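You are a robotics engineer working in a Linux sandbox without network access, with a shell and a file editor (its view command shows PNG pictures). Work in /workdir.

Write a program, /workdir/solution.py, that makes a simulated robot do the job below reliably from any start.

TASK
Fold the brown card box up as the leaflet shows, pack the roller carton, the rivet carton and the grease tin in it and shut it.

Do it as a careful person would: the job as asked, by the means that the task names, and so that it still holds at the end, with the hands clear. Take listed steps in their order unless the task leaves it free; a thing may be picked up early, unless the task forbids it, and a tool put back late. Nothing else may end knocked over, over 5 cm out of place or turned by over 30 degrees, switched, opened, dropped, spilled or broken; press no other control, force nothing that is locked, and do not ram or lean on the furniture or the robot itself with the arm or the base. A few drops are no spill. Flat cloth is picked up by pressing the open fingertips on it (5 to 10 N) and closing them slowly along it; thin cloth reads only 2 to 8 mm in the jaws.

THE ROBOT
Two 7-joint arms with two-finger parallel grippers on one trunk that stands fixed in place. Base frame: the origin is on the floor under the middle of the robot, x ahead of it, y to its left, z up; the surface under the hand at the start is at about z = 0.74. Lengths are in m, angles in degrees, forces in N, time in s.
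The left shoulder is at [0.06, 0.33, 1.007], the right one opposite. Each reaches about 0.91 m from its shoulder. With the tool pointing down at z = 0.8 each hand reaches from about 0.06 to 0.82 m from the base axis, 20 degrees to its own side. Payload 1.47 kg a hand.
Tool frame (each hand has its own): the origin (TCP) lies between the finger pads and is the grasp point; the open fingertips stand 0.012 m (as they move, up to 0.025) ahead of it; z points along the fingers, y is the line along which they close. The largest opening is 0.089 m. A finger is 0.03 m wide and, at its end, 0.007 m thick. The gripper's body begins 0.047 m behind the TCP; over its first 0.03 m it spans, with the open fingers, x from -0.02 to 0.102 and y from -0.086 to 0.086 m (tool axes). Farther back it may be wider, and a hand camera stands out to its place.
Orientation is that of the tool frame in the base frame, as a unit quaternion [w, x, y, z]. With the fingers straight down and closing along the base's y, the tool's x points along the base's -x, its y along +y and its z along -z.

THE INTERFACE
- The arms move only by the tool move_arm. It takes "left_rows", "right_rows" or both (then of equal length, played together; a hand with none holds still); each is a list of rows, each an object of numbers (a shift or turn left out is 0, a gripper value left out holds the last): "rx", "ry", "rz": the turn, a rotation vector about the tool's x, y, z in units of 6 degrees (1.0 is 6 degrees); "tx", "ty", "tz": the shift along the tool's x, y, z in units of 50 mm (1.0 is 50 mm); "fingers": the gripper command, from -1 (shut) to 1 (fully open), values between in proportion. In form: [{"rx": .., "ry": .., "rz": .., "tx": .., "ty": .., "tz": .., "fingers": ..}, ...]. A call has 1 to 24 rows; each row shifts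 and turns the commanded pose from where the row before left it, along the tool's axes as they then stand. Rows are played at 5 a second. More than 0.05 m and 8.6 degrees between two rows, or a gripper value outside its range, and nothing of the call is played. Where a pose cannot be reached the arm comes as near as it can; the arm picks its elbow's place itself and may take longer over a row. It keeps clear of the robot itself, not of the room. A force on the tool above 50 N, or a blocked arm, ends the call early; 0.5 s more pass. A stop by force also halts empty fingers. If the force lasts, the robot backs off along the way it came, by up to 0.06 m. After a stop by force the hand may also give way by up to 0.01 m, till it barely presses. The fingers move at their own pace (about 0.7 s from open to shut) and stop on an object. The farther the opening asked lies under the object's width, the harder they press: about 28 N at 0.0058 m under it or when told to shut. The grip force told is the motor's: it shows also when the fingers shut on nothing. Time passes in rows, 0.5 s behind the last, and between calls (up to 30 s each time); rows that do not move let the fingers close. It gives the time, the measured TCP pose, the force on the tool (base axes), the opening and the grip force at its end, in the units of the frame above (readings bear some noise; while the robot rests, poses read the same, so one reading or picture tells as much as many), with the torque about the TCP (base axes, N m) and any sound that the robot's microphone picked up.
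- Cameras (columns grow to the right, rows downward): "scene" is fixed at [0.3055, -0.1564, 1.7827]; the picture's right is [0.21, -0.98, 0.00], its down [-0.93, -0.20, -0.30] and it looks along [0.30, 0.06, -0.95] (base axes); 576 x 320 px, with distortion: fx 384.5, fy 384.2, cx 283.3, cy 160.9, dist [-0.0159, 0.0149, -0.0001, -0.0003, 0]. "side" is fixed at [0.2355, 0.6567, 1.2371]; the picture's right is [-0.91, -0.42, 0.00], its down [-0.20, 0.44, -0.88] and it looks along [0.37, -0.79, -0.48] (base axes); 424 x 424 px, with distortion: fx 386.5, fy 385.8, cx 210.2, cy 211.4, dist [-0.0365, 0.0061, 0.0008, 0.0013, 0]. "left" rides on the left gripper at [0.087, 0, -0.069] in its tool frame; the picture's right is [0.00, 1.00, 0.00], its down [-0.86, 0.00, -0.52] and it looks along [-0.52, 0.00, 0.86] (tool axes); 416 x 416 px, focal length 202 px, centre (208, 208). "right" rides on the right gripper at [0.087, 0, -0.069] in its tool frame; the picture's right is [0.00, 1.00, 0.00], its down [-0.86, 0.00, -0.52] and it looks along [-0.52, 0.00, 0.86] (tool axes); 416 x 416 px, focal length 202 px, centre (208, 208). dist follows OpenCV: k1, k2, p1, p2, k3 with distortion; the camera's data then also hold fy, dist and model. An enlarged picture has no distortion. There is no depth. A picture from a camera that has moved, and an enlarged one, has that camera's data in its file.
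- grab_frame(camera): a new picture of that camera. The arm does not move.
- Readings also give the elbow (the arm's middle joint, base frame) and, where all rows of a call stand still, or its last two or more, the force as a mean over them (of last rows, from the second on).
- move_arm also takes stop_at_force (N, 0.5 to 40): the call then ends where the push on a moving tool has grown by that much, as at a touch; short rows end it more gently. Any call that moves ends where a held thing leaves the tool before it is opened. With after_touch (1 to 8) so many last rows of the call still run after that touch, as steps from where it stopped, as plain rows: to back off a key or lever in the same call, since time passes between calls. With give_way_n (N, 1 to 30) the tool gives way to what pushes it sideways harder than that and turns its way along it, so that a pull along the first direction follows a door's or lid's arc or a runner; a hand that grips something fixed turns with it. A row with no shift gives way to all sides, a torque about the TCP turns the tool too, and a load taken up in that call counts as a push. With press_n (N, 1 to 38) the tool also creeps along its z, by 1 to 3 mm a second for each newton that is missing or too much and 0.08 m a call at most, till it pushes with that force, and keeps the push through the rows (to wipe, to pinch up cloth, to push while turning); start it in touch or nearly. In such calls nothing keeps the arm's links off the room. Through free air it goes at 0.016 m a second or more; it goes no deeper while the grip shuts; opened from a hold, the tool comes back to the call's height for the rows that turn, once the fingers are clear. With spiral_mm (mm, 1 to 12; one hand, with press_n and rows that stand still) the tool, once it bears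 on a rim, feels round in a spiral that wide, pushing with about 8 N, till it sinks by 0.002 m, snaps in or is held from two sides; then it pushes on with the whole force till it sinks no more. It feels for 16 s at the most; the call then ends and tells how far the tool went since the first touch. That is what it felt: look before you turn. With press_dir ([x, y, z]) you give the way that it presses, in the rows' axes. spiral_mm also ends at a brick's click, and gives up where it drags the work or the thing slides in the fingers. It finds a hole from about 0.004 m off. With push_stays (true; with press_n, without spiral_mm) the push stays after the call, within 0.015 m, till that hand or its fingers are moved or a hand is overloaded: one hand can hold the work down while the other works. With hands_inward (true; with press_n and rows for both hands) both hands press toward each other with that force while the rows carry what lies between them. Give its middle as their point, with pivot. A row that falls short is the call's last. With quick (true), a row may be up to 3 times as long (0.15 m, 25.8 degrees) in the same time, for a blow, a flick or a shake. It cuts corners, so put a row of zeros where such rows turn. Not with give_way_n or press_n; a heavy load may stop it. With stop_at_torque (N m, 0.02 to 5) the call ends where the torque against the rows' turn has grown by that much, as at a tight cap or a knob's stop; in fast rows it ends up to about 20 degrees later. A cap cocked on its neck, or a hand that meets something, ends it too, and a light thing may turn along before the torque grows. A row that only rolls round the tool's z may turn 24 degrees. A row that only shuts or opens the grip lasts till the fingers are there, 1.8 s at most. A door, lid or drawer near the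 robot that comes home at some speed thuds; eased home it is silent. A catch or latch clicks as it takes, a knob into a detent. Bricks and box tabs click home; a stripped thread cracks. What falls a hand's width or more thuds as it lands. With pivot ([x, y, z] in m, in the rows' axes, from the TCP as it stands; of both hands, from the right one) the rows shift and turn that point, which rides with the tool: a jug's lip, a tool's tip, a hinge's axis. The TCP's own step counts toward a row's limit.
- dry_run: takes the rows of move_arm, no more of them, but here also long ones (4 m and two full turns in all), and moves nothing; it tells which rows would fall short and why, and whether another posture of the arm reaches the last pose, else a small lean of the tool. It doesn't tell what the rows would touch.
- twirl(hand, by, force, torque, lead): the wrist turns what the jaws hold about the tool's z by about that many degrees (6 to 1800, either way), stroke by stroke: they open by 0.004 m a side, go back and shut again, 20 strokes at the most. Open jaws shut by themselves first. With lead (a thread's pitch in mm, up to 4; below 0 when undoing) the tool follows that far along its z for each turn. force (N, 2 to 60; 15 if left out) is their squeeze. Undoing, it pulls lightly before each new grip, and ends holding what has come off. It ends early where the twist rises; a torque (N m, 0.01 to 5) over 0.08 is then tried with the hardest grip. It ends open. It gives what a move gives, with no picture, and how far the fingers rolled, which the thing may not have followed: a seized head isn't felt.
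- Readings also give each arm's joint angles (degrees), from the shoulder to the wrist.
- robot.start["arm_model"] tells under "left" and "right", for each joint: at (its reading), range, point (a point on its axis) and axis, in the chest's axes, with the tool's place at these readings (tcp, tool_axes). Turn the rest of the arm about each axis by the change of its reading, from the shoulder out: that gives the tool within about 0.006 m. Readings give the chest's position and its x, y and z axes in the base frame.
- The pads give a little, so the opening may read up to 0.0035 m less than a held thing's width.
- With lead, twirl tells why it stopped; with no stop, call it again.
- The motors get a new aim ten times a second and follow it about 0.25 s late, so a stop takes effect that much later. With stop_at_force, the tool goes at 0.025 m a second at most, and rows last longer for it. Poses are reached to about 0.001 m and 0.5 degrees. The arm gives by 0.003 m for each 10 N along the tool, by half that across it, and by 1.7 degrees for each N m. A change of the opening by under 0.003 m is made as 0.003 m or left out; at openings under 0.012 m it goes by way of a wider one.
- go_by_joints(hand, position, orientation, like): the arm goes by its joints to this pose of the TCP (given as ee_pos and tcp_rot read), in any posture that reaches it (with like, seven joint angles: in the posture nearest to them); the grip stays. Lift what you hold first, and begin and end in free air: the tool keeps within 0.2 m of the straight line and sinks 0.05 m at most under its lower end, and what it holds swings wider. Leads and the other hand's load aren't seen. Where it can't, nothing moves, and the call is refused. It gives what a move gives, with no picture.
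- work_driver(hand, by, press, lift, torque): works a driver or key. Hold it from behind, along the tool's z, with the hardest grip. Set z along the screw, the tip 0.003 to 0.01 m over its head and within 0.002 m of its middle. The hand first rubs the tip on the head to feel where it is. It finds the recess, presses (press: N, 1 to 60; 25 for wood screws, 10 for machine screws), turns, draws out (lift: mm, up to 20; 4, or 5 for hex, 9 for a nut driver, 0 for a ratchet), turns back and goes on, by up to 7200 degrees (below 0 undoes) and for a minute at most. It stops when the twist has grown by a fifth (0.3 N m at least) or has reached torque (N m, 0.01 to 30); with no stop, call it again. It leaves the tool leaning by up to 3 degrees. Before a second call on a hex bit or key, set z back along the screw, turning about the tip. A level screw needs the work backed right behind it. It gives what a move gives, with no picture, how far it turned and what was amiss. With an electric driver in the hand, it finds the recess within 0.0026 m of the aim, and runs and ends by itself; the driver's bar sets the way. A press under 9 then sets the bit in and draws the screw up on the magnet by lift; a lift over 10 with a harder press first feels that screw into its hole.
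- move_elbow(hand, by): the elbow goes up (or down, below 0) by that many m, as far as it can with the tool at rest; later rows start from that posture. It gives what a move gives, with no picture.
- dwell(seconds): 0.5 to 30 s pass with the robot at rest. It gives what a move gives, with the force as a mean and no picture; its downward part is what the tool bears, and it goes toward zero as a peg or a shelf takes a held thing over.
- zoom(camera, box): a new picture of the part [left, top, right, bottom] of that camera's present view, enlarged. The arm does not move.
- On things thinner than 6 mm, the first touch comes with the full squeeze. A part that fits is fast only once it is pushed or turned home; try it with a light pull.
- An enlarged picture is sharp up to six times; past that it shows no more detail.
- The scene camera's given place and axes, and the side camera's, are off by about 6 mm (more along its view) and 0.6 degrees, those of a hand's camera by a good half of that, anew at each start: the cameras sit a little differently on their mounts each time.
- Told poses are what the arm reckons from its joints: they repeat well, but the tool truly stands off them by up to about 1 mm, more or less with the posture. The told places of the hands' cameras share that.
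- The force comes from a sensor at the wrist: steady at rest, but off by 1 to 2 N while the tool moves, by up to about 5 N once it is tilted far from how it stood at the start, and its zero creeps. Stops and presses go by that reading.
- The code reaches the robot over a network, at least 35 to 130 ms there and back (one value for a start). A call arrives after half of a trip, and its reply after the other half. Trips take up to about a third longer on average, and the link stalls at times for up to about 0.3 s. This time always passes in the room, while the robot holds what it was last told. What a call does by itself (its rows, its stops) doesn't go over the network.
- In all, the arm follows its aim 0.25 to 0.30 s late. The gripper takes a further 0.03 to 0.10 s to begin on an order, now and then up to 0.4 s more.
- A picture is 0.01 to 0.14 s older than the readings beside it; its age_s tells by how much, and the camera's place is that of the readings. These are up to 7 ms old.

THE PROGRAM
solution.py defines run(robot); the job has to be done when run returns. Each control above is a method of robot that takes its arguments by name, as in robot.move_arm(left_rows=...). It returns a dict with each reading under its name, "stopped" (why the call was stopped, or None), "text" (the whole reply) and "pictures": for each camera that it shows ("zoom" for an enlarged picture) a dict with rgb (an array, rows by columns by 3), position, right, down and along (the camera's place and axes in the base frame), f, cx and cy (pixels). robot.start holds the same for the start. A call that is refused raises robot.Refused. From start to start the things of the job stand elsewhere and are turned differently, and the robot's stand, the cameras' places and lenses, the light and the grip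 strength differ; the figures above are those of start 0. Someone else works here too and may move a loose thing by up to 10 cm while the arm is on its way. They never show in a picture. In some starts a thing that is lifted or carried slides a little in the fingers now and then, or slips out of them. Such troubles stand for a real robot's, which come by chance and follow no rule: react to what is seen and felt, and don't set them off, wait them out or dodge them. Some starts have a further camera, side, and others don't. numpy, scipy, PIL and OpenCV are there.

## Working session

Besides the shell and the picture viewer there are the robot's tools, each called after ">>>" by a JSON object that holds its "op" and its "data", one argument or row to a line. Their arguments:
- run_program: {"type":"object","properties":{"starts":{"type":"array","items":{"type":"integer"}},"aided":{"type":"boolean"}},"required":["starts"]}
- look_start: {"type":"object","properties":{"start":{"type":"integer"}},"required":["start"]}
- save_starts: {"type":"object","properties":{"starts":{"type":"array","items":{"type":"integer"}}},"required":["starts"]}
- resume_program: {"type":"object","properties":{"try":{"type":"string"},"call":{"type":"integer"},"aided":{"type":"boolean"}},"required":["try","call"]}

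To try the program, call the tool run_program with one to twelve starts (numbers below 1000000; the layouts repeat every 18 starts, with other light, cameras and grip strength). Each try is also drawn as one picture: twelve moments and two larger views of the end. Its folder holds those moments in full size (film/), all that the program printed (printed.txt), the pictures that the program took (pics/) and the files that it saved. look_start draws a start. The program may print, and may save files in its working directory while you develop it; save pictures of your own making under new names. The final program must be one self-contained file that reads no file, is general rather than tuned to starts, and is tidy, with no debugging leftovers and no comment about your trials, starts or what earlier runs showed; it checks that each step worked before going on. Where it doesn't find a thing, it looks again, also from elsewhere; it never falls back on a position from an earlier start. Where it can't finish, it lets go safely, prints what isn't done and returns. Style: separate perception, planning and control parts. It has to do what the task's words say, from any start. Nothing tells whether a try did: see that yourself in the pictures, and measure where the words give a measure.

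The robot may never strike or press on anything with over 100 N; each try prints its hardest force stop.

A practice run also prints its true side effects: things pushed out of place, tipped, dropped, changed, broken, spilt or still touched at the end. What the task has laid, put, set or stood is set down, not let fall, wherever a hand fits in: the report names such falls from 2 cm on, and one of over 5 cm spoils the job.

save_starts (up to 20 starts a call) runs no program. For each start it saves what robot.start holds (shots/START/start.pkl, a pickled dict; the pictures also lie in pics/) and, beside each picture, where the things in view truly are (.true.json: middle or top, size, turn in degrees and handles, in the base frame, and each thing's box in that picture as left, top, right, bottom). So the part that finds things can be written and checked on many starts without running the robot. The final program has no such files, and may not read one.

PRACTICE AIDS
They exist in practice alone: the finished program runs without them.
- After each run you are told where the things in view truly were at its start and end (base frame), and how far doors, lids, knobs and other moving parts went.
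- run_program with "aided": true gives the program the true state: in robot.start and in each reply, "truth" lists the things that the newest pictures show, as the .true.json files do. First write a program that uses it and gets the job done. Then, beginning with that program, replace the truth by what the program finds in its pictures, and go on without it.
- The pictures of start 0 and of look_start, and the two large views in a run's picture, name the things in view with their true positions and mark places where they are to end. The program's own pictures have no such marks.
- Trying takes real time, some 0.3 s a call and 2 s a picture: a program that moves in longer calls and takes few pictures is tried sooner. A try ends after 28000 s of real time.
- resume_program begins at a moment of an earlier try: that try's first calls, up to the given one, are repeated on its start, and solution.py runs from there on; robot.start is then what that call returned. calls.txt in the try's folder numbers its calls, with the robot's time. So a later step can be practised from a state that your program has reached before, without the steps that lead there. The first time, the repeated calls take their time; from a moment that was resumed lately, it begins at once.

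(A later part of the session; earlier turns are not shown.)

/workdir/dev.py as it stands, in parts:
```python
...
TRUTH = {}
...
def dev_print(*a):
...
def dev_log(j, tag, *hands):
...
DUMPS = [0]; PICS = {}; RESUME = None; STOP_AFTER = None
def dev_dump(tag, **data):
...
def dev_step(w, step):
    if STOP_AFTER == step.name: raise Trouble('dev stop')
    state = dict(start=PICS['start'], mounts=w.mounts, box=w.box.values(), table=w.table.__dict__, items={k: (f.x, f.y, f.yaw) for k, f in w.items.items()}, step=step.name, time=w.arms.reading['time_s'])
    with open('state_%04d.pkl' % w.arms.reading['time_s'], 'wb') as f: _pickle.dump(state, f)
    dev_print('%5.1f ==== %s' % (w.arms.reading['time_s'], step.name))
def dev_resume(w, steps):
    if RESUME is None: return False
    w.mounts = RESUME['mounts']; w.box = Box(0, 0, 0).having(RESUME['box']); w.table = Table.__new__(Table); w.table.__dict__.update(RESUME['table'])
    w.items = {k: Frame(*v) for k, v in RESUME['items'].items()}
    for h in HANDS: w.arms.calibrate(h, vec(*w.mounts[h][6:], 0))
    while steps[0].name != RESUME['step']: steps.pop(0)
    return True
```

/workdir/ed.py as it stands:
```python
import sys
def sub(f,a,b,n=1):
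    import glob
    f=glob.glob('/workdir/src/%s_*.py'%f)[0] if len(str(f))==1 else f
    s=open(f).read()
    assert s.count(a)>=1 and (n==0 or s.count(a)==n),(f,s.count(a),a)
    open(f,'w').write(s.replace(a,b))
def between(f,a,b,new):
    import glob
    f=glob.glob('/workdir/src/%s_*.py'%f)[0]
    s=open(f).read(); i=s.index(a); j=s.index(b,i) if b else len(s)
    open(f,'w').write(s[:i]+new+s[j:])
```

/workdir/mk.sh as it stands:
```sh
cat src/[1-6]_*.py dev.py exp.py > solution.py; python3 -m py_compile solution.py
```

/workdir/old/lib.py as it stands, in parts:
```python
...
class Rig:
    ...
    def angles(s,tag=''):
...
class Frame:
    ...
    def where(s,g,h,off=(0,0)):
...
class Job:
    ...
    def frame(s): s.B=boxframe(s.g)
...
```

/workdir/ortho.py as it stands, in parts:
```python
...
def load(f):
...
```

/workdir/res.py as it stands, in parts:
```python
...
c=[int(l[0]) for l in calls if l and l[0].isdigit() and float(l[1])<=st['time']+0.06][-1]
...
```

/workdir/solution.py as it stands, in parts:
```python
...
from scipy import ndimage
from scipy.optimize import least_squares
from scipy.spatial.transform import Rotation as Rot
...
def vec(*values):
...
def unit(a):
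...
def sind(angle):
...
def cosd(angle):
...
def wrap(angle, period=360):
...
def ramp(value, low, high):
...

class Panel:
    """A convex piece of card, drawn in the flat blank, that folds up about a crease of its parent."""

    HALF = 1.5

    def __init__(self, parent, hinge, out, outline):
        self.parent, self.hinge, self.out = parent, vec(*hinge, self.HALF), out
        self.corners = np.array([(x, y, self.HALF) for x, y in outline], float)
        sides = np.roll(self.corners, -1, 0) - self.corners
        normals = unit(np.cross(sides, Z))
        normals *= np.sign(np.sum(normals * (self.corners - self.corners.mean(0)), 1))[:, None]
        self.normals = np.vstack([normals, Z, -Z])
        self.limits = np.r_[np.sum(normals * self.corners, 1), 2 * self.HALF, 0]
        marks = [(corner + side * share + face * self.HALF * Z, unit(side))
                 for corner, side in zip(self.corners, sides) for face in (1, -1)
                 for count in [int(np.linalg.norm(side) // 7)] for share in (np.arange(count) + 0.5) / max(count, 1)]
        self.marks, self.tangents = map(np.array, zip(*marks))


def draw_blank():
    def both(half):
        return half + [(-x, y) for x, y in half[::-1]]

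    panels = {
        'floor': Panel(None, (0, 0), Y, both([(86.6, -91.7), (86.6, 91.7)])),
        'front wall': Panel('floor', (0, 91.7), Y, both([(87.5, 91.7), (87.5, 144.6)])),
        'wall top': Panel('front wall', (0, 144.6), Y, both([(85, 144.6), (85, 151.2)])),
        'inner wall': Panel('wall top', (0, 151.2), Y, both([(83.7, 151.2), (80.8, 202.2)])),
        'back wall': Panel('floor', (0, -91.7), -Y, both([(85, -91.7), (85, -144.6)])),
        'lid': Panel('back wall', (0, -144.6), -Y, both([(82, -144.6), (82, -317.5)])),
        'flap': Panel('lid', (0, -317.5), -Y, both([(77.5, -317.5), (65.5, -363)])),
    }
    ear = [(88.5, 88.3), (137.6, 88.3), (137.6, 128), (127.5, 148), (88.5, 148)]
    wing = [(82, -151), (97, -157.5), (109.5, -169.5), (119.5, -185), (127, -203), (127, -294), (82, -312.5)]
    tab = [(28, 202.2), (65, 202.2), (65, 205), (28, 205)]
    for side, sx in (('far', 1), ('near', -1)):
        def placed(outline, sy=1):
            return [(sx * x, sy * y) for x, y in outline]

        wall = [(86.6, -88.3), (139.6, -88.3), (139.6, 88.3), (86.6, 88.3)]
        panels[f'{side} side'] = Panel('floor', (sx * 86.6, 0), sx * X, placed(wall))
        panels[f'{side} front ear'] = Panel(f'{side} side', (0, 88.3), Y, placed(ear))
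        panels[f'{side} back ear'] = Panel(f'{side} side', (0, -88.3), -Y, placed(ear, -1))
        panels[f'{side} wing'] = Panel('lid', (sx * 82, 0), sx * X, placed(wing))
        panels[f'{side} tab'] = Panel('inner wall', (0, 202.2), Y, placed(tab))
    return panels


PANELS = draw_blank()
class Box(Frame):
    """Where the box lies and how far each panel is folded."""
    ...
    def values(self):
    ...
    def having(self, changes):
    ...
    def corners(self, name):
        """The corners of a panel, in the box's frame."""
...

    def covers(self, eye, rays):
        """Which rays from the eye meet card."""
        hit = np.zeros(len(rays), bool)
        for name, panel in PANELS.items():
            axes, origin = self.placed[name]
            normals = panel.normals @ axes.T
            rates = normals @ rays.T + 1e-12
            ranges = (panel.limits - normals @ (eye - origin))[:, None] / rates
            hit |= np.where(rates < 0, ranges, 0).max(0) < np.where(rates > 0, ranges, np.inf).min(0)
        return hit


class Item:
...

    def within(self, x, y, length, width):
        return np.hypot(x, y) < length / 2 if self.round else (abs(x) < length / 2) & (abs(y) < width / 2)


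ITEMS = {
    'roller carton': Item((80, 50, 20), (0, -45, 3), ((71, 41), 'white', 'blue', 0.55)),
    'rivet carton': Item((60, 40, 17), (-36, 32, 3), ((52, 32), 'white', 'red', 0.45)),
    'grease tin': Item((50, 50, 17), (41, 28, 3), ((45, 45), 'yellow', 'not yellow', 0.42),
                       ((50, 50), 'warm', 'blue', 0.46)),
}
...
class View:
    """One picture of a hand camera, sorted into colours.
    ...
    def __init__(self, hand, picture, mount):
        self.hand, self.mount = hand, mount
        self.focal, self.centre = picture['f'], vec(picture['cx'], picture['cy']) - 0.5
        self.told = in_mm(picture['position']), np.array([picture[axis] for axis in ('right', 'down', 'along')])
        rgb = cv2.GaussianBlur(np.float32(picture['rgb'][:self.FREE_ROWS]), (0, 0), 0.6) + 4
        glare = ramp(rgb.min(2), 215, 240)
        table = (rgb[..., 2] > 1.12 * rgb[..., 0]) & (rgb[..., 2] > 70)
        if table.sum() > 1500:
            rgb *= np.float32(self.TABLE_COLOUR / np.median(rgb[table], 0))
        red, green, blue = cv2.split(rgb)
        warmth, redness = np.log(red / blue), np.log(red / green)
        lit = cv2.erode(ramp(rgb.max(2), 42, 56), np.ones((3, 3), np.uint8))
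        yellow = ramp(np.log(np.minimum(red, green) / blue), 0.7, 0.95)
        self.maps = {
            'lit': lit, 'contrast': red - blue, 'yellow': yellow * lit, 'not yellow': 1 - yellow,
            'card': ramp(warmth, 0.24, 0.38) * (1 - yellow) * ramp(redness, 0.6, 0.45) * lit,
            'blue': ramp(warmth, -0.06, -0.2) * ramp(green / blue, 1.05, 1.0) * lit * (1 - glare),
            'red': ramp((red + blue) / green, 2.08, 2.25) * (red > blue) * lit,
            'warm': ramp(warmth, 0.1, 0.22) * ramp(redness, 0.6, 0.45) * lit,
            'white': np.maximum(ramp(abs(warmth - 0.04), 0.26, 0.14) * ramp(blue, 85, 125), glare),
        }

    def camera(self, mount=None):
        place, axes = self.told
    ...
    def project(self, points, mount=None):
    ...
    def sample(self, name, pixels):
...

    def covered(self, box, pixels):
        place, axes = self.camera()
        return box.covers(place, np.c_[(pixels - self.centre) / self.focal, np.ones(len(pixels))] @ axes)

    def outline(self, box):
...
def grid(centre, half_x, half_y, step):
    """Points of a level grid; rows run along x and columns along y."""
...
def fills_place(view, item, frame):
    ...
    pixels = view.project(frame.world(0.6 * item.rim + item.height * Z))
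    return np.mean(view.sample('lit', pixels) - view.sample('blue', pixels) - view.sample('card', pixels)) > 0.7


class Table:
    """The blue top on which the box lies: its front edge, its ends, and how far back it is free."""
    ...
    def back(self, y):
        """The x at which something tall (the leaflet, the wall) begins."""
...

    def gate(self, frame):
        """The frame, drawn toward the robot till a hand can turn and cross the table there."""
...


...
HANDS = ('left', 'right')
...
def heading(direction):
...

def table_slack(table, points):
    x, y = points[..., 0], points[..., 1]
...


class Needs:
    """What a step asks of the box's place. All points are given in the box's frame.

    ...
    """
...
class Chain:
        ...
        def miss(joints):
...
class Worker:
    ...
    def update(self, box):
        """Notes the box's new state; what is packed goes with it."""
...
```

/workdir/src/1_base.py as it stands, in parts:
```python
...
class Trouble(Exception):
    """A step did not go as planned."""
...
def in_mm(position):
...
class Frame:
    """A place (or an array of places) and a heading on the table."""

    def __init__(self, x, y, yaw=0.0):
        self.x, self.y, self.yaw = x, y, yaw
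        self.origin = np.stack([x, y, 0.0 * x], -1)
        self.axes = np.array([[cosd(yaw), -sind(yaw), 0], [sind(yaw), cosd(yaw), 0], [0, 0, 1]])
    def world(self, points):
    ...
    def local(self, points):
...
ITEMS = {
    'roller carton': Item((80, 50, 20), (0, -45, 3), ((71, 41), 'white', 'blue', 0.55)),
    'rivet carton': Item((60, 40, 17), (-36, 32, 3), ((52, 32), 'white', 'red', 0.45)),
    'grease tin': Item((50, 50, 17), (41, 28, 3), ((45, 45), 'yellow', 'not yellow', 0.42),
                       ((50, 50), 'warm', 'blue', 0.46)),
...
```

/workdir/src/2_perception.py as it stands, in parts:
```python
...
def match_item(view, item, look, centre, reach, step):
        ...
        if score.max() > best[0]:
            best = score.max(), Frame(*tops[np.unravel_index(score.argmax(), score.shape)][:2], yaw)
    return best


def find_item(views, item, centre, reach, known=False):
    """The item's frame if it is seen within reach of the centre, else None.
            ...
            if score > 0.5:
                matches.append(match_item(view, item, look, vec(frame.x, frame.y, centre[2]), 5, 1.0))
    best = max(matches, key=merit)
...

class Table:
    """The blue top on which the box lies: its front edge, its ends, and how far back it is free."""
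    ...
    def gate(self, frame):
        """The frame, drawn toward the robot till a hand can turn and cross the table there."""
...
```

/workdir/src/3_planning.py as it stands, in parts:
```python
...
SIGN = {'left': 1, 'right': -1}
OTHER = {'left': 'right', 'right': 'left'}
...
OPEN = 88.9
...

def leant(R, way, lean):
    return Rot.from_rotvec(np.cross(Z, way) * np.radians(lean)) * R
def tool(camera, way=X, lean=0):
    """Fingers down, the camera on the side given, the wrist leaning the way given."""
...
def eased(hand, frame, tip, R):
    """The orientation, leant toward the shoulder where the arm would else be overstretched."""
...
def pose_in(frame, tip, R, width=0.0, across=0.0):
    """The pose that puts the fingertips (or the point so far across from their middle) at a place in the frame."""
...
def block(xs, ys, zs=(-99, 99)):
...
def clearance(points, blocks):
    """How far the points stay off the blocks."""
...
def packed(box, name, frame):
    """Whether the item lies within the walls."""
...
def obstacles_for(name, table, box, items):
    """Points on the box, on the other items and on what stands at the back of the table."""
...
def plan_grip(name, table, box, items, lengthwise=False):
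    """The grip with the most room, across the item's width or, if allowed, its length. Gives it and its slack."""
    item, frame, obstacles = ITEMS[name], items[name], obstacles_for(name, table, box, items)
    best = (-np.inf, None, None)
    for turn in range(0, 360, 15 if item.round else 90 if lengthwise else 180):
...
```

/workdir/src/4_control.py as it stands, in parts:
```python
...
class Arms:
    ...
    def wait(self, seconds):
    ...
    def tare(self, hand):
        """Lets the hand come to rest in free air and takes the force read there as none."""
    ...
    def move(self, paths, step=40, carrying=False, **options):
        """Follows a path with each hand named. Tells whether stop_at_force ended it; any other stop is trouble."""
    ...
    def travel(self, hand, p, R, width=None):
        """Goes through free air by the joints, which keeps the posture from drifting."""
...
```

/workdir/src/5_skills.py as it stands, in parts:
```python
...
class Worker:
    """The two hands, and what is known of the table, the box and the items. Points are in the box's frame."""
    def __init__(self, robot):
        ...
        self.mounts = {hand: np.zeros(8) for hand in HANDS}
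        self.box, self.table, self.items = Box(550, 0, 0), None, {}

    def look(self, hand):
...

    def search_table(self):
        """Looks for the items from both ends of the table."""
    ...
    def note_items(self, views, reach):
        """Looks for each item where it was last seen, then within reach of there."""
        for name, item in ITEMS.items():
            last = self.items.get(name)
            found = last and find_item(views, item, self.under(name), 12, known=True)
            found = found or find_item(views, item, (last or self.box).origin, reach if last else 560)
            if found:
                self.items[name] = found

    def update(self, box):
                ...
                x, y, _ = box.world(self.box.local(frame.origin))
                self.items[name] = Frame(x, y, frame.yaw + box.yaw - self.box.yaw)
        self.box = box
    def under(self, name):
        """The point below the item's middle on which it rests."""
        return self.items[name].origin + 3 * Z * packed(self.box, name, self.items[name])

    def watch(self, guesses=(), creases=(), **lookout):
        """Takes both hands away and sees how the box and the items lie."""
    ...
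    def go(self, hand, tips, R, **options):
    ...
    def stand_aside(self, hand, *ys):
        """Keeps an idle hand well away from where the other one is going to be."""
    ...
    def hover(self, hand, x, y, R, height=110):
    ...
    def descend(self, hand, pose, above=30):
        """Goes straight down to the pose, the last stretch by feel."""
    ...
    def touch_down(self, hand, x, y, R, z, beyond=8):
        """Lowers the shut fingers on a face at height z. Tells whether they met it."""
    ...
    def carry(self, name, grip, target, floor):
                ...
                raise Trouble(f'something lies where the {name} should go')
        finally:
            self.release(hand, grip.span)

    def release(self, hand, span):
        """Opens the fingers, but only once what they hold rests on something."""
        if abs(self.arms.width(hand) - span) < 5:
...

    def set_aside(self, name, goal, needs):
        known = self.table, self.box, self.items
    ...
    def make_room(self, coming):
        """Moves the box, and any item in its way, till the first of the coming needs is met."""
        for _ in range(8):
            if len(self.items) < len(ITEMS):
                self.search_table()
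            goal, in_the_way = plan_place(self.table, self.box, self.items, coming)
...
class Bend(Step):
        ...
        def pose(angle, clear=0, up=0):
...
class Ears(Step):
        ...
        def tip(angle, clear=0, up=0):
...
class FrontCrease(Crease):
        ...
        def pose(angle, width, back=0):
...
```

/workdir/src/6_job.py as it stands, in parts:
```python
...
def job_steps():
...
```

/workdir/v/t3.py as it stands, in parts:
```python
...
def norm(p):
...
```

```bash
cd /workdir; cat > v/exp_drop.py <<'E'
OFFS = {'roller carton': [22, -22, 12, -12, 0], 'rivet carton': [-18, 18, -9, 9, 0], 'grease tin': [20, -20, 10, -10, 0]}
def drop_run(robot):
    w, steps = Worker(robot), job_steps()
    dev_resume(w, steps)
    w.make_room([s.needs for s in steps])
    for name, offs in OFFS.items():
        for d in offs:
            known = w.table, w.box, w.items
            grip, slack = plan_grip(name, *known)
            if slack < -5: grip, slack = plan_grip(name, *known, lengthwise=True)
            if slack < -5:
                dev_print('DROP', name, 'no grip', slack); break
            try:
                w.stand_aside(OTHER[grip.hand], grip.frame.y, w.box.y)
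                a, h = w.arms, grip.hand
                a.travel(h, *grip.pose(w.table.gate(grip.frame), 100)[:2], grip.opening)
                a.move({h: [grip.pose(grip.frame, 100)]}, step=25); a.tare(h)
                w.descend(h, grip.pose(grip.frame, w.under(name)[2]), 28); a.grip(h, grip.span + 6, 0, 0, 0)
                sy = -1 if name == 'grease tin' else 1
                x = {'roller carton': 35, 'rivet carton': -45, 'grease tin': 45}[name]
                at = lambda y: Frame(*w.box.world((x, sy * y, 0))[:2], w.box.yaw + 8)
                a.move({h: [grip.pose(p, 68) for p in (grip.frame, at(130), at(88 - d))]}, step=15)
                a.grip(h, OPEN, OPEN)
            except Trouble as t:
                dev_print('DROP', name, 'trouble', t)
            w.watch(opening=OPEN)
            t = TRUTH[name]; c = in_mm(t['centre'])
            dev_print('DROP', name, d, 'at', w.box.local(c), 'yaw', t['yaw'], 'tilt', t['tilt'], t['foot_top_z'], 'dump', DUMPS[0], name in TRUTH['seen'])
            w.items[name] = Frame(c[0], c[1], t['yaw'])
            if 5 < t['tilt'] < 175 or c[2] > 20: break
run = drop_run
E
python3 res.py 054_start201 776; cat v/exp_drop.py >> exp.py; sh mk.sh
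```

```text
054_start201 call 442 pack the roller carton ['442 776.0 s dwell', '443 776.1 s grab_frame']
```

>>> {"op": "resume_program", "data": {
  "try": "054_start201",
  "call": 442,
  "aided": true
}}

```text
start 201: the program ran to its end; ended at 933 s after 100 calls; force stops 0; side effects: kb rivets was dropped, not set down; roller carton was let fall 4 cm into its place; rivet carton was let fall 6 cm into its place; grease tin was let fall 5 cm into its place; picture: runs/055_start201/film.png
truly, at the start (base frame, m): brown card box middle [0.653, 0.03, 0.741], turned 164.0 degrees; roller carton middle [0.587, 0.374, 0.75], turned -108.0 degrees; brown card box inside top [0.653, 0.028, 0.743], turned 164.0 degrees; rivet carton middle [0.758, 0.27, 0.748], turned 171.0 degrees; grease tin middle [0.597, -0.39, 0.748], turned 170.0 degrees; brown card box right lid wing middle [0.49, -0.168, 0.741], turned to 0.0 degrees (shut 90.0, open 0.0); brown card box right back ear middle [0.512, -0.053, 0.741], turned to 0.0 degrees (shut 90.0, open 0.0); brown card box lid middle [0.59, -0.193, 0.741], turned to 0.0 degrees (shut 90.0, open 0.0); brown card box right front ear middle [0.577, 0.174, 0.741], turned to -0.0 degrees (shut 90.0, open 0.0); brown card box back wall middle [0.621, -0.084, 0.741], turned to -0.0 degrees (shut 90.0, open 0.0); brown card box right side middle [0.544, 0.061, 0.741], turned to 0.0 degrees (shut 90.0, open 0.0); brown card box lid flap middle [0.561, -0.297, 0.741], turned to 0.0 degrees (shut 90.0, open 0.0); brown card box left lid wing middle [0.688, -0.224, 0.741], turned to 0.0 degrees (shut 90.0, open 0.0); brown card box front wall middle [0.685, 0.144, 0.741], turned to -0.0 degrees (shut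 90.0, open 0.0); brown card box wall top middle [0.694, 0.172, 0.741], turned to -0.0 degrees (shut 90.0, open 0.0); brown card box inner wall middle [0.702, 0.201, 0.741], turned to -0.0 degrees (shut 90.0, open 0.0)
truly, at the end (base frame, m): brown card box middle [0.59, 0.035, 0.741], turned -179.0 degrees; roller carton middle [0.625, 0.1, 0.768], turned -175.0 degrees; brown card box inside top [0.59, 0.033, 0.743], turned -179.0 degrees; rivet carton middle [0.533, 0.152, 0.76], turned -169.0 degrees; grease tin middle [0.634, -0.036, 0.767], turned -171.0 degrees; brown card box wall top middle [0.589, 0.123, 0.795], turned to 85.9 degrees (shut 90.0, open 0.0); brown card box front wall middle [0.589, 0.127, 0.768], turned to 89.5 degrees (shut 90.0, open 0.0); brown card box inner wall middle [0.589, 0.12, 0.769], turned to 93.3 degrees (shut 90.0, open 0.0); brown card box left front ear middle [0.646, 0.124, 0.768], turned to 89.6 degrees (shut 90.0, open 0.0); brown card box right front ear middle [0.531, 0.122, 0.769], turned to 89.6 degrees (shut 90.0, open 0.0); brown card box lid flap middle [0.595, -0.288, 0.763], turned to 76.9 degrees (shut 90.0, open 0.0); brown card box right lid wing middle [0.514, -0.201, 0.762], turned to 95.3 degrees (shut 90.0, open 0.0); brown card box left lid wing middle [0.673, -0.199, 0.762], turned to 97.8 degrees (shut 90.0, open 0.0); brown card box lid middle [0.594, -0.196, 0.742], turned to -0.0 degrees (shut 90.0, open 0.0); brown card box left side middle [0.677, 0.036, 0.768], turned to 89.2 degrees (shut 90.0, open 0.0); brown card box right side middle [0.503, 0.034, 0.768], turned to 89.0 degrees (shut 90.0, open 0.0)
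truly, parts that move: brown card box right lid wing turns from 90 (shut) to 0 (open) degrees: 0 at the start, -3.8 to 160.4 on the way, 95.3 at the end; brown card box right back ear turns from 90 (shut) to 0 (open) degrees: 0 at the start, -27.4 to 153 on the way, 88.9 at the end; brown card box lid turns from 90 (shut) to 0 (open) degrees: 0 at the start, -0.4 to 0.1 on the way, -0 at the end; brown card box right front ear turns from 90 (shut) to 0 (open) degrees: -0 at the start, -27.5 to 150.7 on the way, 89.6 at the end; brown card box back wall turns from 90 (shut) to 0 (open) degrees: -0 at the start, -0.2 to 0.7 on the way, 0 at the end; brown card box right side turns from 90 (shut) to 0 (open) degrees: 0 at the start, -3.8 to 146.1 on the way, 89 at the end; brown card box lid flap turns from 90 (shut) to 0 (open) degrees: 0 at the start, 0 to 131.1 on the way, 76.9 at the end; brown card box left lid wing turns from 90 (shut) to 0 (open) degrees: 0 at the start, 0 to 163.2 on the way, 97.8 at the end
```

```bash
cd /workdir; grep -E "DROP|>>" runs/055_start201/log.txt | cut -c1-150; ls runs/055_start201/d*watch*; python3 - <<'E'
import pickle,glob,cv2,numpy as np
fs=sorted(glob.glob('runs/055_start201/d*_watch.pkl'))
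D=pickle.load(open(fs[-1],'rb'))
cv2.imwrite('v/a.png',np.hstack([cv2.resize(D['pics'][h]['rgb'][60:340,80:340,::-1],None,fx=2.2,fy=2.2,interpolation=cv2.INTER_CUBIC) for h in ('left','right')]))
E
```

```text
DROP roller carton 22 at [39.8 15.1 13. ] yaw -174.0 tilt 180 [0.743, 0.763] dump 6 True
DROP roller carton -22 at [ 30.2 153.6  10. ] yaw 176.0 tilt 0 [0.74, 0.76] dump 7 True
DROP roller carton 12 at [34.2 65.3 28. ] yaw -175.0 tilt 90 [0.743, 0.793] dump 8 True
DROP rivet carton -18 at [-56.7 118.1  20. ] yaw -169.0 tilt 90 [0.74, 0.78] dump 9 True
DROP grease tin 20 at [ 41.6 -71.   27. ] yaw -171.0 tilt 58 [0.738, 0.796] dump 10 True
runs/055_start201/d005_watch.pkl
runs/055_start201/d006_watch.pkl
runs/055_start201/d007_watch.pkl
runs/055_start201/d008_watch.pkl
runs/055_start201/d009_watch.pkl
runs/055_start201/d010_watch.pkl
```

View /workdir/v/a.png

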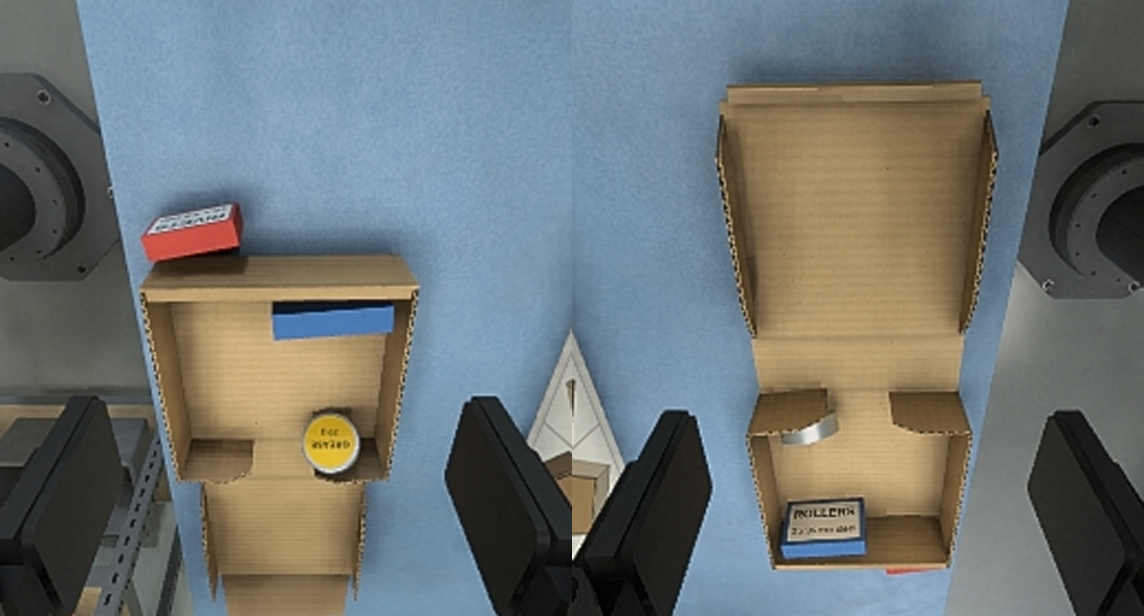

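```bash
cd /workdir
cp -r src old/src054; python3 - <<'E'
from ed import *
between(1,'class Panel:','def draw_blank','''class Prism:
    """A convex outline with a height."""

    def __init__(self, outline, height):
        self.corners = np.array([(x, y, height / 2) for x, y in outline], float)
        self.sides = np.roll(self.corners, -1, 0) - self.corners
        normals = unit(np.cross(self.sides, Z))
        normals *= np.sign(np.sum(normals * (self.corners - self.corners.mean(0)), 1))[:, None]
        self.normals = np.vstack([normals, Z, -Z])
        self.limits = np.r_[np.sum(normals * self.corners, 1), height, 0]

    def ranges(self, axes, origin, eye, rays):
        """How far along each ray from the eye the prism is met, when it is placed so. Infinite for a miss."""
        normals = self.normals @ axes.T
        rates = normals @ rays.T + 1e-12
        ranges = (self.limits - normals @ (eye - origin))[:, None] / rates
        entry = np.where(rates < 0, ranges, 0).max(0)
        return np.where(entry < np.where(rates > 0, ranges, np.inf).min(0), entry, np.inf)


class Panel(Prism):
    """A piece of card, drawn in the flat blank, that folds up about a crease of its parent."""

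    HALF = 1.5

    def __init__(self, parent, hinge, out, outline):
        super().__init__(outline, 2 * self.HALF)
        self.parent, self.hinge, self.out = parent, vec(*hinge, self.HALF), out
        marks = [(corner + side * share + face * self.HALF * Z, unit(side))
                 for corner, side in zip(self.corners, self.sides) for face in (1, -1)
                 for count in [int(np.linalg.norm(side) // 7)] for share in (np.arange(count) + 0.5) / max(count, 1)]
        self.marks, self.tangents = map(np.array, zip(*marks))


''')
between(1,'    def covers(self, eye, rays):','    def within(','''    def ranges(self, eye, rays):
        return np.min([panel.ranges(*self.placed[name], eye, rays) for name, panel in PANELS.items()], 0)

    def covers(self, eye, rays):
        """Which rays from the eye meet card."""
        return np.isfinite(self.ranges(eye, rays))


class Item(Prism):
    """A thing to pack: its size, its place in the box, and the looks of its top.

    Each look gives the size and colour of a patch, the colour round it, and the least match that counts.
    """

    def __init__(self, size, berth, *looks):
        self.length, self.width, self.height = size
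        self.berth, self.looks, self.round = vec(*berth), looks, self.length == self.width
        rim = np.array([(cosd(angle), sind(angle), 0) for angle in range(0, 360, 15)])
        self.rim = (rim if self.round else rim / abs(rim).max(1, keepdims=True)) * size / 2
        super().__init__(self.rim[3::2 if self.round else 6, :2], self.height)

''')
sub(1,"super().__init__(self.rim[3::2 if self.round else 6, :2], self.height)","super().__init__((self.rim[::2] if self.round else self.rim[3::6])[:, :2], self.height)")
sub(1,"from scipy.optimize import least_squares","from scipy.optimize import differential_evolution, least_squares")
sub(2,"""    def covered(self, box, pixels):
        place, axes = self.camera()
        return box.covers(place, np.c_[(pixels - self.centre) / self.focal, np.ones(len(pixels))] @ axes)
""","""    def rays(self, pixels):
        \"\"\"The camera's place, and the lines of sight from there through the pixels.\"\"\"
        place, axes = self.camera()
        return place, np.c_[(pixels - self.centre) / self.focal, np.ones(len(pixels))] @ axes

    def covered(self, box, pixels):
        return box.covers(*self.rays(pixels))
""")
sub(2,"""            'white': np.maximum(ramp(abs(warmth - 0.04), 0.26, 0.14) * ramp(blue, 85, 125), glare),
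        }
""","""            'white': np.maximum(ramp(abs(warmth - 0.04), 0.26, 0.14) * ramp(blue, 85, 125), glare),
        }
        self.maps['thing'] = (lit - self.maps['card'] - self.maps['blue'] * ramp(warmth, -0.7, -0.55)).clip(0, 1)
""")
E
cat > v/c1.py <<'E'
import sys,pickle,glob; sys.path.insert(0,'.')
exec(open('solution.py').read())
t=[]
for f in sys.argv[1:]:
    D=pickle.load(open(f,'rb'))
    for h in HANDS:
        v=View(h,D['pics'][h],D['mounts'][h])
        t.append(np.vstack([D['pics'][h]['rgb'][40:340,60:360,::-1],np.uint8(np.dstack([v.maps['thing']*255,v.maps['thing']*255,v.maps['thing']*155+100*(1-v.maps['lit'])]))[40:340,60:360]]))
cv2.imwrite('v/a.png',np.hstack(t))
E
: > exp.py; sh mk.sh; python3 v/c1.py runs/055_start201/d010_watch.pkl runs/053_start47/d065_watch.pkl $(ls runs/052_start35/d*watch.pkl | tail -4 | head -1)
```

```text
(no output)
```

View /workdir/v/a.png

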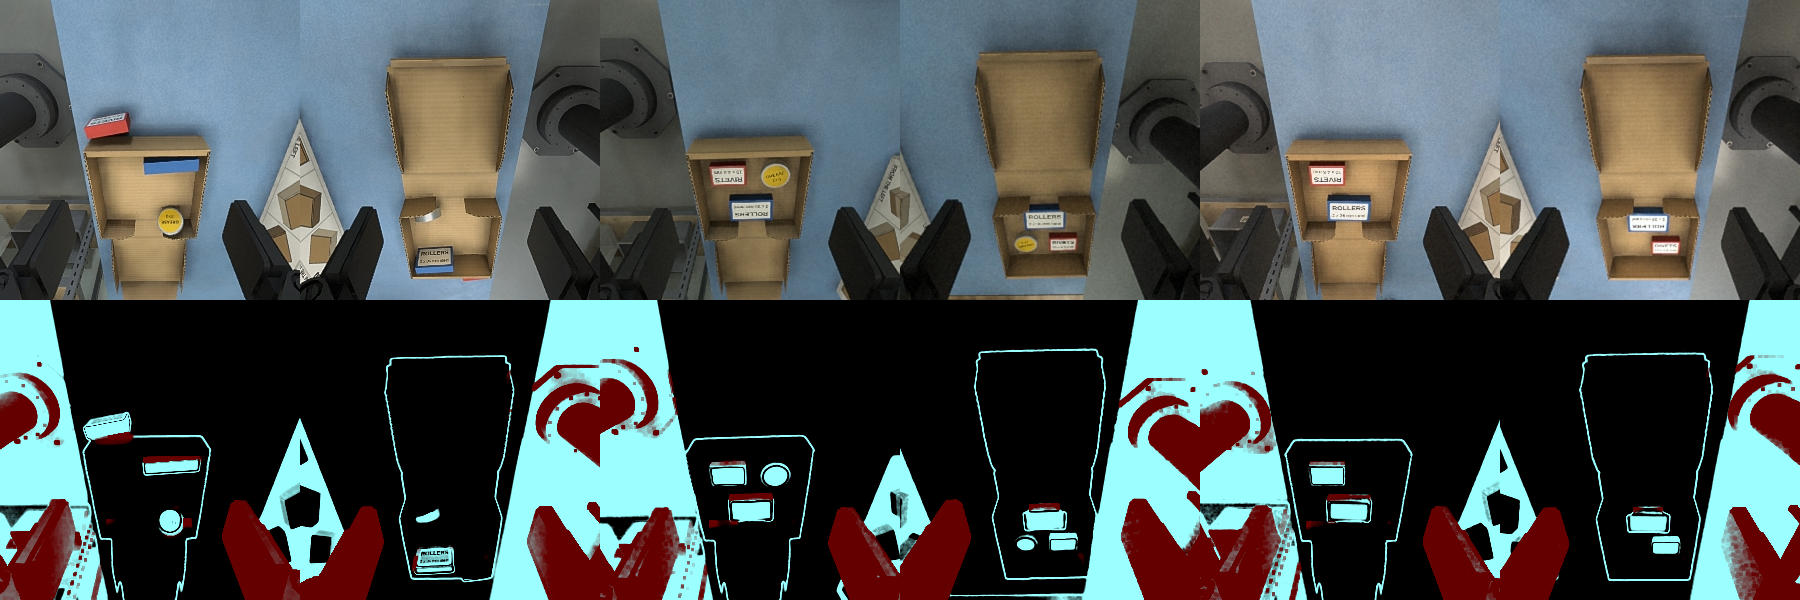

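```bash
cd /workdir; python3 - <<'E'
from ed import *
sub(2,"""        self.maps['thing'] = (lit - self.maps['card'] - self.maps['blue'] * ramp(warmth, -0.7, -0.55)).clip(0, 1)
""","""        thing = lit - self.maps['card'] - self.maps['blue'] * ramp(warmth, -0.7, -0.55)
        self.maps['thing'] = cv2.medianBlur(np.float32(thing.clip(0, 1)), 5)
""")
sub(2,"""    return np.mean(view.sample('lit', pixels) - view.sample('blue', pixels) - view.sample('card', pixels)) > 0.7
""","""    return np.mean(view.sample('thing', pixels)) > 0.7


def find_fallen(views, item, near, table, box, others):
    \"\"\"The axes and origin of an item that lies any way up near a place, by its silhouette. None if it is not there.\"\"\"
    def evidence(view, points):
        pixels = view.project(points)
        eye, rays = view.rays(pixels)
        gain = 2 * view.sample('thing', pixels) - view.sample('lit', pixels)
        gain *= table.slack(eye - rays * eye[2] / np.minimum(rays[:, 2:], -0.1)) > 0
        for other, frame in others:
            gain *= np.isinf(other.ranges(frame.axes, frame.origin, eye, rays))
        return eye, rays, gain, box.ranges(eye, rays)

    def placed(values):
        axes = Rot.from_euler('ZXZ', values[3:], degrees=True).as_matrix()
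        middle = vec(*values[:2], values[2] - (item.vertices @ axes[2]).min() + item.height / 2 * axes[2, 2])
        return axes, middle - item.height / 2 * axes[:, 2]

    def gains(values):
        pose = placed(values)
        return np.concatenate([gain[item.ranges(*pose, eye, rays) < card] for eye, rays, gain, card in sights])

    points = grid(vec(*near[:2], 20), 150, 150, 5)
    rough = sum(evidence(view, points.reshape(-1, 3))[2].clip(-0.3) for view in views).reshape(points.shape[:2])
    x, y, _ = centre = points[np.unravel_index(ndimage.gaussian_filter(rough, 3).argmax(), rough.shape)]
    sights = [evidence(view, grid(centre, 75, 75, 3).reshape(-1, 3)) for view in views]
    bounds = [(x - 30, x + 30), (y - 30, y + 30), (0, 58), (0, 360), (0, 90), (0, 180)]
    best = differential_evolution(lambda values: 0.5 * values[2] - gains(values).sum(), bounds, popsize=10, maxiter=70,
                                  tol=0.003, polish=False, seed=0).x
    found = gains(best)
    dev_print('      fallen', centre, best, len(found), found.sum() / max(1, abs(found).sum()))  #dev
    return placed(best) if found.sum() > 100 + 0.5 * abs(found).sum() else None
""")
sub(1,"""        self.limits = np.r_[np.sum(normals * self.corners, 1), height, 0]
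""","""        self.limits = np.r_[np.sum(normals * self.corners, 1), height, 0]
        self.vertices = np.vstack([self.corners * (1, 1, 0), self.corners * (1, 1, 2)])
""")
between(3,"def table_slack(table, points):","class Needs:","")
sub(3,"table_slack(table, ","table.slack(",0)
sub(2,"""    def gate(self, frame):""","""    def slack(self, points):
        \"\"\"How far each point lies within the free top.\"\"\"
        x, y = points[..., 0], points[..., 1]
        return np.min([x - self.front, self.back(y) - x, y - self.right, self.left - y], 0)

    def gate(self, frame):""")
sub(3,"table.slack(frame.world(self.spots))","table.slack(frame.world(self.spots)).min(-1)")
sub(3,"np.minimum(table.slack(rims), 15)","np.minimum(table.slack(rims).min(-1), 15)")
sub(3,"table.slack(rims[index]) > 0","table.slack(rims[index]).min() > 0")
E
grep -n "table.slack\|table_slack" src/*; sh mk.sh
cat > v/f1.py <<'E'
import sys,pickle,glob,time; sys.path.insert(0,'.')
exec(open('solution.py').read())
from multiprocessing import Pool
def dev_print(*a): LOG.append(a)
def one(job):
    global LOG
    f,name=job; LOG=[]
    D=pickle.load(open(f,'rb')); T=D['truth']
    sts=glob.glob(f.rsplit('/',1)[0]+'/state_*.pkl') or glob.glob('runs/054_start'+f.split('start')[1].split('/')[0]+'/state_*.pkl')
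    table=Table.__new__(Table); table.__dict__.update(pickle.load(open(sts[0],'rb'))['table'])
    pics=D['pics'].items() if isinstance(D['pics'],dict) else D['pics']
    views=[View(h,p,D['mounts'][h]) for h,p in pics]; box=Box(0,0,0).having(D['box'])
    c=in_mm(T[name]['centre'])
    if np.linalg.norm(box.local(c))>230: return
    others=[(ITEMS[k],Frame(*in_mm(T[k]['centre'])[:2],T[k]['yaw'])) for k in ITEMS if k!=name and k in T]
    t0=time.time(); r=find_fallen(views,ITEMS[name],c+[20,-25,0],table,box,others)
    s='%s %s L%s tilt %d'%(f[5:-10],name[:6],box.local(c).round(),T[name]['tilt'])
    if r is None: return s,'NONE',LOG[-1][1:]
    axes,o=r; m=o+axes[:,2]*ITEMS[name].height/2
    return s,'err',(m-c).round(1),'tilt %.0f'%np.degrees(np.arccos(axes[2,2])),'yaw err %.0f'%wrap(heading(axes[:,0])-T[name]['yaw'],180),'n %d q %.2f t %.1f'%(*LOG[-1][3:],time.time()-t0)
if __name__=='__main__':
    jobs=[(f,n) for a in sys.argv[1:] for f in sorted(glob.glob(a)) for n in ITEMS]
    with Pool(2) as p:
        for r in p.imap(one,jobs):
            if r: print(*r)
E
OMP_NUM_THREADS=1 python3 v/f1.py 'runs/055_start201/d00[6-9]_watch.pkl' 'runs/055_start201/d010_watch.pkl' 'runs/053_start47/d065_watch.pkl' 'runs/053_start47/d013_watch.pkl'
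```

```text
src/2_perception.py:250:        gain *= table.slack(eye - rays * eye[2] / np.minimum(rays[:, 2:], -0.1)) > 0
src/3_planning.py:123:        slacks.append(table.slack(frame.world(self.spots)).min(-1))
src/3_planning.py:225:    merit = np.minimum(table.slack(rims).min(-1), 15) + np.minimum(free, 30) - 0.03 * items[name].distance(Frame(x, y))[:, 0]
src/3_planning.py:230:        if (free[index] > 6 and table.slack(rims[index]).min() > 0
055_start201/d006 roller L[40. 15. 13.] tilt 180 err [ 1.6  1.  -1.2] tilt 1 yaw err 0 n 1188 q 0.90 t 0.6
055_start201/d007 roller L[ 30. 154.  10.] tilt 0 NONE (array([615., 192.,  20.]), array([613.7, 206.7,  54.9, 358.5,  84. ,  93. ]), 366, np.float32(0.7190195))
055_start201/d008 roller L[34. 65. 28.] tilt 90 err [1.8 2.2 3.8] tilt 29 yaw err -4 n 1135 q 0.94 t 1.0
055_start201/d009 roller L[35. 65. 28.] tilt 90 err [1.2 1.3 3.6] tilt 30 yaw err -3 n 1148 q 0.92 t 0.9
055_start201/d009 rivet  L[-57. 118.  20.] tilt 90 NONE (array([478., 142.,  20.]), array([483.8, 113.3,   4. , 278.4,  66.2, 151.2]), 536, np.float32(0.85080147))
055_start201/d010 roller L[34. 65. 28.] tilt 90 err [1.1 1.8 2.4] tilt 88 yaw err -0 n 1159 q 0.94 t 0.7
055_start201/d010 rivet  L[-57. 118.  20.] tilt 90 NONE (array([478., 142.,  20.]), array([482.7, 112.9,   1.3, 278.2,  66. , 150. ]), 524, np.float32(0.8497462))
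055_start201/d010 grease L[ 42. -71.  27.] tilt 58 NONE (array([634., -31.,  20.]), array([637.9, -42. ,   0. , 172.7,  82.3, 163.2]), 432, np.float32(0.7604902))
053_start47/d065 roller L[  1. -46.  13.] tilt 0 err [ 0.9 -0.2  1.7] tilt 8 yaw err 0 n 1140 q 0.78 t 0.9
053_start47/d065 rivet  L[-36.  31.  11.] tilt 0 err [-0.5  1.9 -2.3] tilt 0 yaw err -1 n 483 q 0.94 t 0.8
053_start47/d065 grease L[44. 28. 11.] tilt 0 NONE (array([626.,   8.,  20.]), array([623.8,  17. ,   0. , 179.6,  18.8, 103.2]), 375, np.float32(0.37743384))
```

```bash
cd /workdir; python3 - <<'E'
from ed import *
sub(1,'''    """A place (or an array of places) and a heading on the table."""

    def __init__(self, x, y, yaw=0.0):
        self.x, self.y, self.yaw = x, y, yaw
        self.origin = np.stack([x, y, 0.0 * x], -1)''','''    """A place (or an array of places) and a heading, on the table or so far above it."""

    def __init__(self, x, y, yaw=0.0, z=0.0):
        self.x, self.y, self.yaw, self.z = x, y, yaw, z
        self.origin = np.stack([x, y, 0.0 * x + z], -1)''')
sub(1,"(0, -45, 3), ((71","(-29, -45, 3), ((71")
sub(1,"(41, 28, 3)","(44, -38, 3)")
sub(2,"[:2], yaw)\n    return best\n","[:2], yaw, centre[2])\n    return best\n")
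sub(2,"vec(frame.x, frame.y, centre[2]), 5, 1.0)","frame.origin, 5, 1.0)")
between(2,"def find_fallen","class Table",'''def find_fallen(views, item, near, table, box, others):
    """The axes and middle of an item that lies any way up near a place, by its silhouette. None if it is not there."""
    def evidence(view, points):
        pixels = view.project(points.reshape(-1, 3))
        eye, rays = view.rays(pixels)
        gain = 2 * view.sample('thing', pixels) - view.sample('lit', pixels)
        gain *= table.slack(eye - rays * eye[2] / np.minimum(rays[:, 2:], -0.1)) > 0
        for other, frame in others:
            gain *= np.isinf(other.ranges(frame.axes, frame.origin, eye, rays))
        return eye, rays, gain, box.ranges(eye, rays)

    def placed(values):
        """From the middle's x and y, the height of the lowest point, and three angles."""
        axes = Rot.from_euler('ZXZ', values[3:], degrees=True).as_matrix()
        return axes, values[:3] + np.ptp(item.vertices @ axes[2]) / 2 * Z

    def gains(values):
        axes, middle = placed(values)
        origin = middle - item.height / 2 * axes[:, 2]
        return np.concatenate([gain[item.ranges(axes, origin, eye, rays) < card] for eye, rays, gain, card in sights])

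    points = grid(vec(near.x, near.y, 20), 150, 150, 5)
    rough = sum(evidence(view, points)[2].clip(-0.3) for view in views).reshape(points.shape[:2])
    x, y, _ = centre = points[np.unravel_index(ndimage.gaussian_filter(rough, 3).argmax(), rough.shape)]
    sights = [evidence(view, grid(centre, 80, 80, 3)) for view in views]
    bounds = [(x - 30, x + 30), (y - 30, y + 30), (0, 58), (0, 360), (0, 90), (0, 180)]
    best = differential_evolution(lambda values: values[2] - gains(values).sum(), bounds, popsize=15, maxiter=100,
                                  tol=0.002, polish=False, seed=0).x
    found = gains(best)
    dev_print('      fallen', centre, best, len(found), '%.2f' % (found.sum() / max(1, abs(found).sum())))  #dev
    return placed(best) if found.sum() > 100 + 0.3 * abs(found).sum() else None


''')
sub(3,"""    item, frame, obstacles = ITEMS[name], items[name], obstacles_for(name, table, box, items)
    best =""","""    item, frame = ITEMS[name], items[name]
    obstacles = obstacles_for(name, table, box, items) - frame.z * Z
    best =""")
open('src/3_planning.py','a').write('''

def plan_topple(name, axes, middle, table, box, items):
    """The path of a fingertip that tips a standing or leaning item over by its top edge, to where there is room."""
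    item, obstacles = ITEMS[name], obstacles_for(name, table, box, items)

    def room(normal):
        landing = Frame(*(middle + 45 * normal)[:2], heading(normal))
        free = clearance(landing.local(obstacles), [block((-35, 35), (-25, 25))])
        return min(free, table.slack(landing.origin) - 35, 20) + 100 * normal[2]

    normal = max(axes[:, 2], -axes[:, 2], key=room)
    way, rim = unit(normal * (1, 1, 0)), item.corners[:, :2] @ axes[:, :2].T + middle
    top = rim[rim[:, 2] > rim[:, 2].max() - 6].mean(0) + item.height / 2 * normal
    run, height = np.ptp(rim @ way), np.ptp(rim[:, 2])
    return [top, top + (run + 0.3 * height) * way - 2 * Z, top + (run + 0.65 * height) * way - 0.22 * height * Z]
''')
sub(5,"self.box, self.table, self.items = Box(550, 0, 0), None, {}","self.box, self.table, self.items, self.fallen = Box(550, 0, 0), None, {}, {}")
sub(5,'''    def search_table(self):''','''    def look_closely(self, hand, place):
        """Pictures of a place from all round."""
        self.stand_aside(OTHER[hand], place.y - 100 * SIGN[hand])
        views = []
        for camera, x, y in ((-X, -15, 100), (-X, -15, -100), (X, 0, -100), (X, -60, 0), (X, 0, 100)):
            over = self.table.gate(Frame(place.x + x, max(place.y + y, self.table.right)))
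            self.arms.travel(hand, *pose_in(over, 160 * Z, eased(hand, over, 160 * Z, tool(camera))))
            self.arms.wait(0.5)
            views.append(self.look(hand))
            PICS.setdefault('close', []).append((hand, PICS[hand]))  #dev
        dev_dump('close', pics=PICS.pop('close'), mounts=self.mounts, box=self.box.values(), place=(place.x, place.y), items={k: (f.x, f.y, f.yaw, f.z) for k, f in self.items.items()})  #dev
        return views

    def search_table(self):''')
sub(5,"""        for name, item in ITEMS.items():
            last = self.items.get(name)
            found = last and find_item(views, item, self.under(name), 12, known=True)
            found = found or find_item(views, item, (last or self.box).origin, reach if last else 560)
            if found:
""","""        for name, item in ITEMS.items():
            last = self.items.get(name)
            found = last and find_item(views, item, self.under(name), 12, known=True)
            found = found or find_item(views, item, (last or self.box).origin * (1, 1, 0), reach if last else 560)
            if found and name not in self.fallen:
""")
sub(5,"Frame(x, y, frame.yaw + box.yaw - self.box.yaw)","Frame(x, y, frame.yaw + box.yaw - self.box.yaw, frame.z)")
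sub(5,"""        return self.items[name].origin + 3 * Z * packed(self.box, name, self.items[name])""","""        frame = self.items[name]
        return vec(frame.x, frame.y, max(frame.z, 3 * packed(self.box, name, frame)))""")
sub(5,"""        finally:
            self.release(hand, grip.span)
""","""        finally:
            if name not in self.items:
                self.fallen[name] = Frame(*self.arms.tip(hand)[:2])
            self.release(hand, grip.span)
""")
sub(5,'''    def set_aside(self''','''    def stroke(self, hand, path):
        """Sets a fingertip on the first point of a path, given in the world, and draws it along, pressing lightly."""
        start = self.box.local(path[0])
        R = eased(hand, self.box, start, tool(X))
        self.hover(hand, *start[:2], R, start[2] + 70)
        if self.touch_down(hand, *start[:2], R, start[2] + 4, 14):
            touch = self.at(hand) - 2 * Z
            self.go(hand, [touch + self.box.local(point) - start for point in path], R, step=4, stop_at_force=15)
            dev_log(self, 'stroked', hand)  #dev

    def retrieve(self, name):
        """Finds an item that got away, and tips it over if it does not lie flat."""
        item = ITEMS[name]
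        for _ in range(4):
            hand, others = nearer_hand(self.fallen[name]), [(ITEMS[other], at) for other, at in self.items.items()]
            views = self.look_closely(hand, self.fallen[name])
            pose = find_fallen(views, item, self.fallen[name], self.table, self.box, others)
            if pose is None:
                break
            axes, middle = pose
            dev_fallen(self, name, axes, middle)  #dev
            self.fallen[name] = frame = Frame(*middle[:2], heading(axes[:, 0]), max(0, middle[2] - item.height / 2))
            if axes[2, 2] > cosd(25):
                self.items[name] = find_item(views, item, frame.origin, 12) or frame
                break
            self.stroke(hand, plan_topple(name, axes, middle, self.table, self.box, self.items))
            self.watch()
        del self.fallen[name]

    def set_aside(self''')
sub(5,"""            if len(self.items) < len(ITEMS):
                self.search_table()""","""            for name in list(self.fallen):
                self.retrieve(name)
            if len(self.items) < len(ITEMS):
                self.search_table()""")
sub(3,"def leant(R",'''def nearer_hand(frame):
    return 'left' if frame.y > 0 else 'right'


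def leant(R''')
open('dev.py','a').write('''def dev_fallen(w, name, axes, middle):
    t = TRUTH.get(name)
    dev_print('%5.1f FALLEN' % w.arms.reading['time_s'], DUMPS[0], name, w.box.local(middle), 'tilt %.0f' % np.degrees(np.arccos(axes[2, 2])), *(('true', w.box.local(in_mm(t['centre'])), t['tilt'], 'yaw err %.0f' % wrap(heading(axes[:, 0]) - t['yaw'], 180)) if t else ()))
''')
s=open('dev.py').read().replace("items={k: (f.x, f.y, f.yaw) for k, f in w.items.items()}, step","items={k: (f.x, f.y, f.yaw, f.z) for k, f in w.items.items()}, fallen={k: (f.x, f.y) for k, f in w.fallen.items()}, step").replace("    for h in HANDS: w.arms.calibrate","    w.fallen = {k: Frame(*v) for k, v in RESUME.get('fallen', {}).items()}\n    for h in HANDS: w.arms.calibrate")
open('dev.py','w').write(s)
E
cat > v/exp_drop.py <<'E'
_bring = Worker.bring
def drop_bring(self, grip, start, frame, floor):
    name = [k for k in ITEMS if k not in self.items][0]
    if not OFFS[name] or floor == 0: return _bring(self, grip, start, frame, floor)
    d, x, yaw = OFFS[name].pop(0); sy = -1 if name == 'grease tin' else 1
    at = lambda y: Frame(*self.box.world((x, sy * y, 0))[:2], self.box.yaw + yaw)
    self.arms.move({grip.hand: [grip.pose(p, 68) for p in (start, at(88 - d + 30), at(88 - d))]}, step=15)
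    self.arms.grip(grip.hand, OPEN, OPEN)
    dev_print('DROP', name, d, x, yaw)
    raise Trouble('dropped')
Worker.bring = drop_bring
ATTEMPTS = 9
E
cat > drop.sh <<'E'
# drop.sh RUN TIME "roller offs" "rivet offs" "tin offs" [stop]
python3 res.py $1 $2 ${6:+"$6"}; echo "OFFS = {'roller carton': [$3], 'rivet carton': [$4], 'grease tin': [$5]}" >> exp.py; cat v/exp_drop.py >> exp.py; sh mk.sh
E
sh drop.sh 054_start201 776 "(12,20,8),(-12,-20,0),(22,-20,5)" "(-18,-35,8),(9,-35,0),(0,0,0)" "(20,45,0),(-10,40,0),(0,0,0)"
```

```text
054_start201 call 442 pack the roller carton ['442 776.0 s dwell', '443 776.1 s grab_frame']
```

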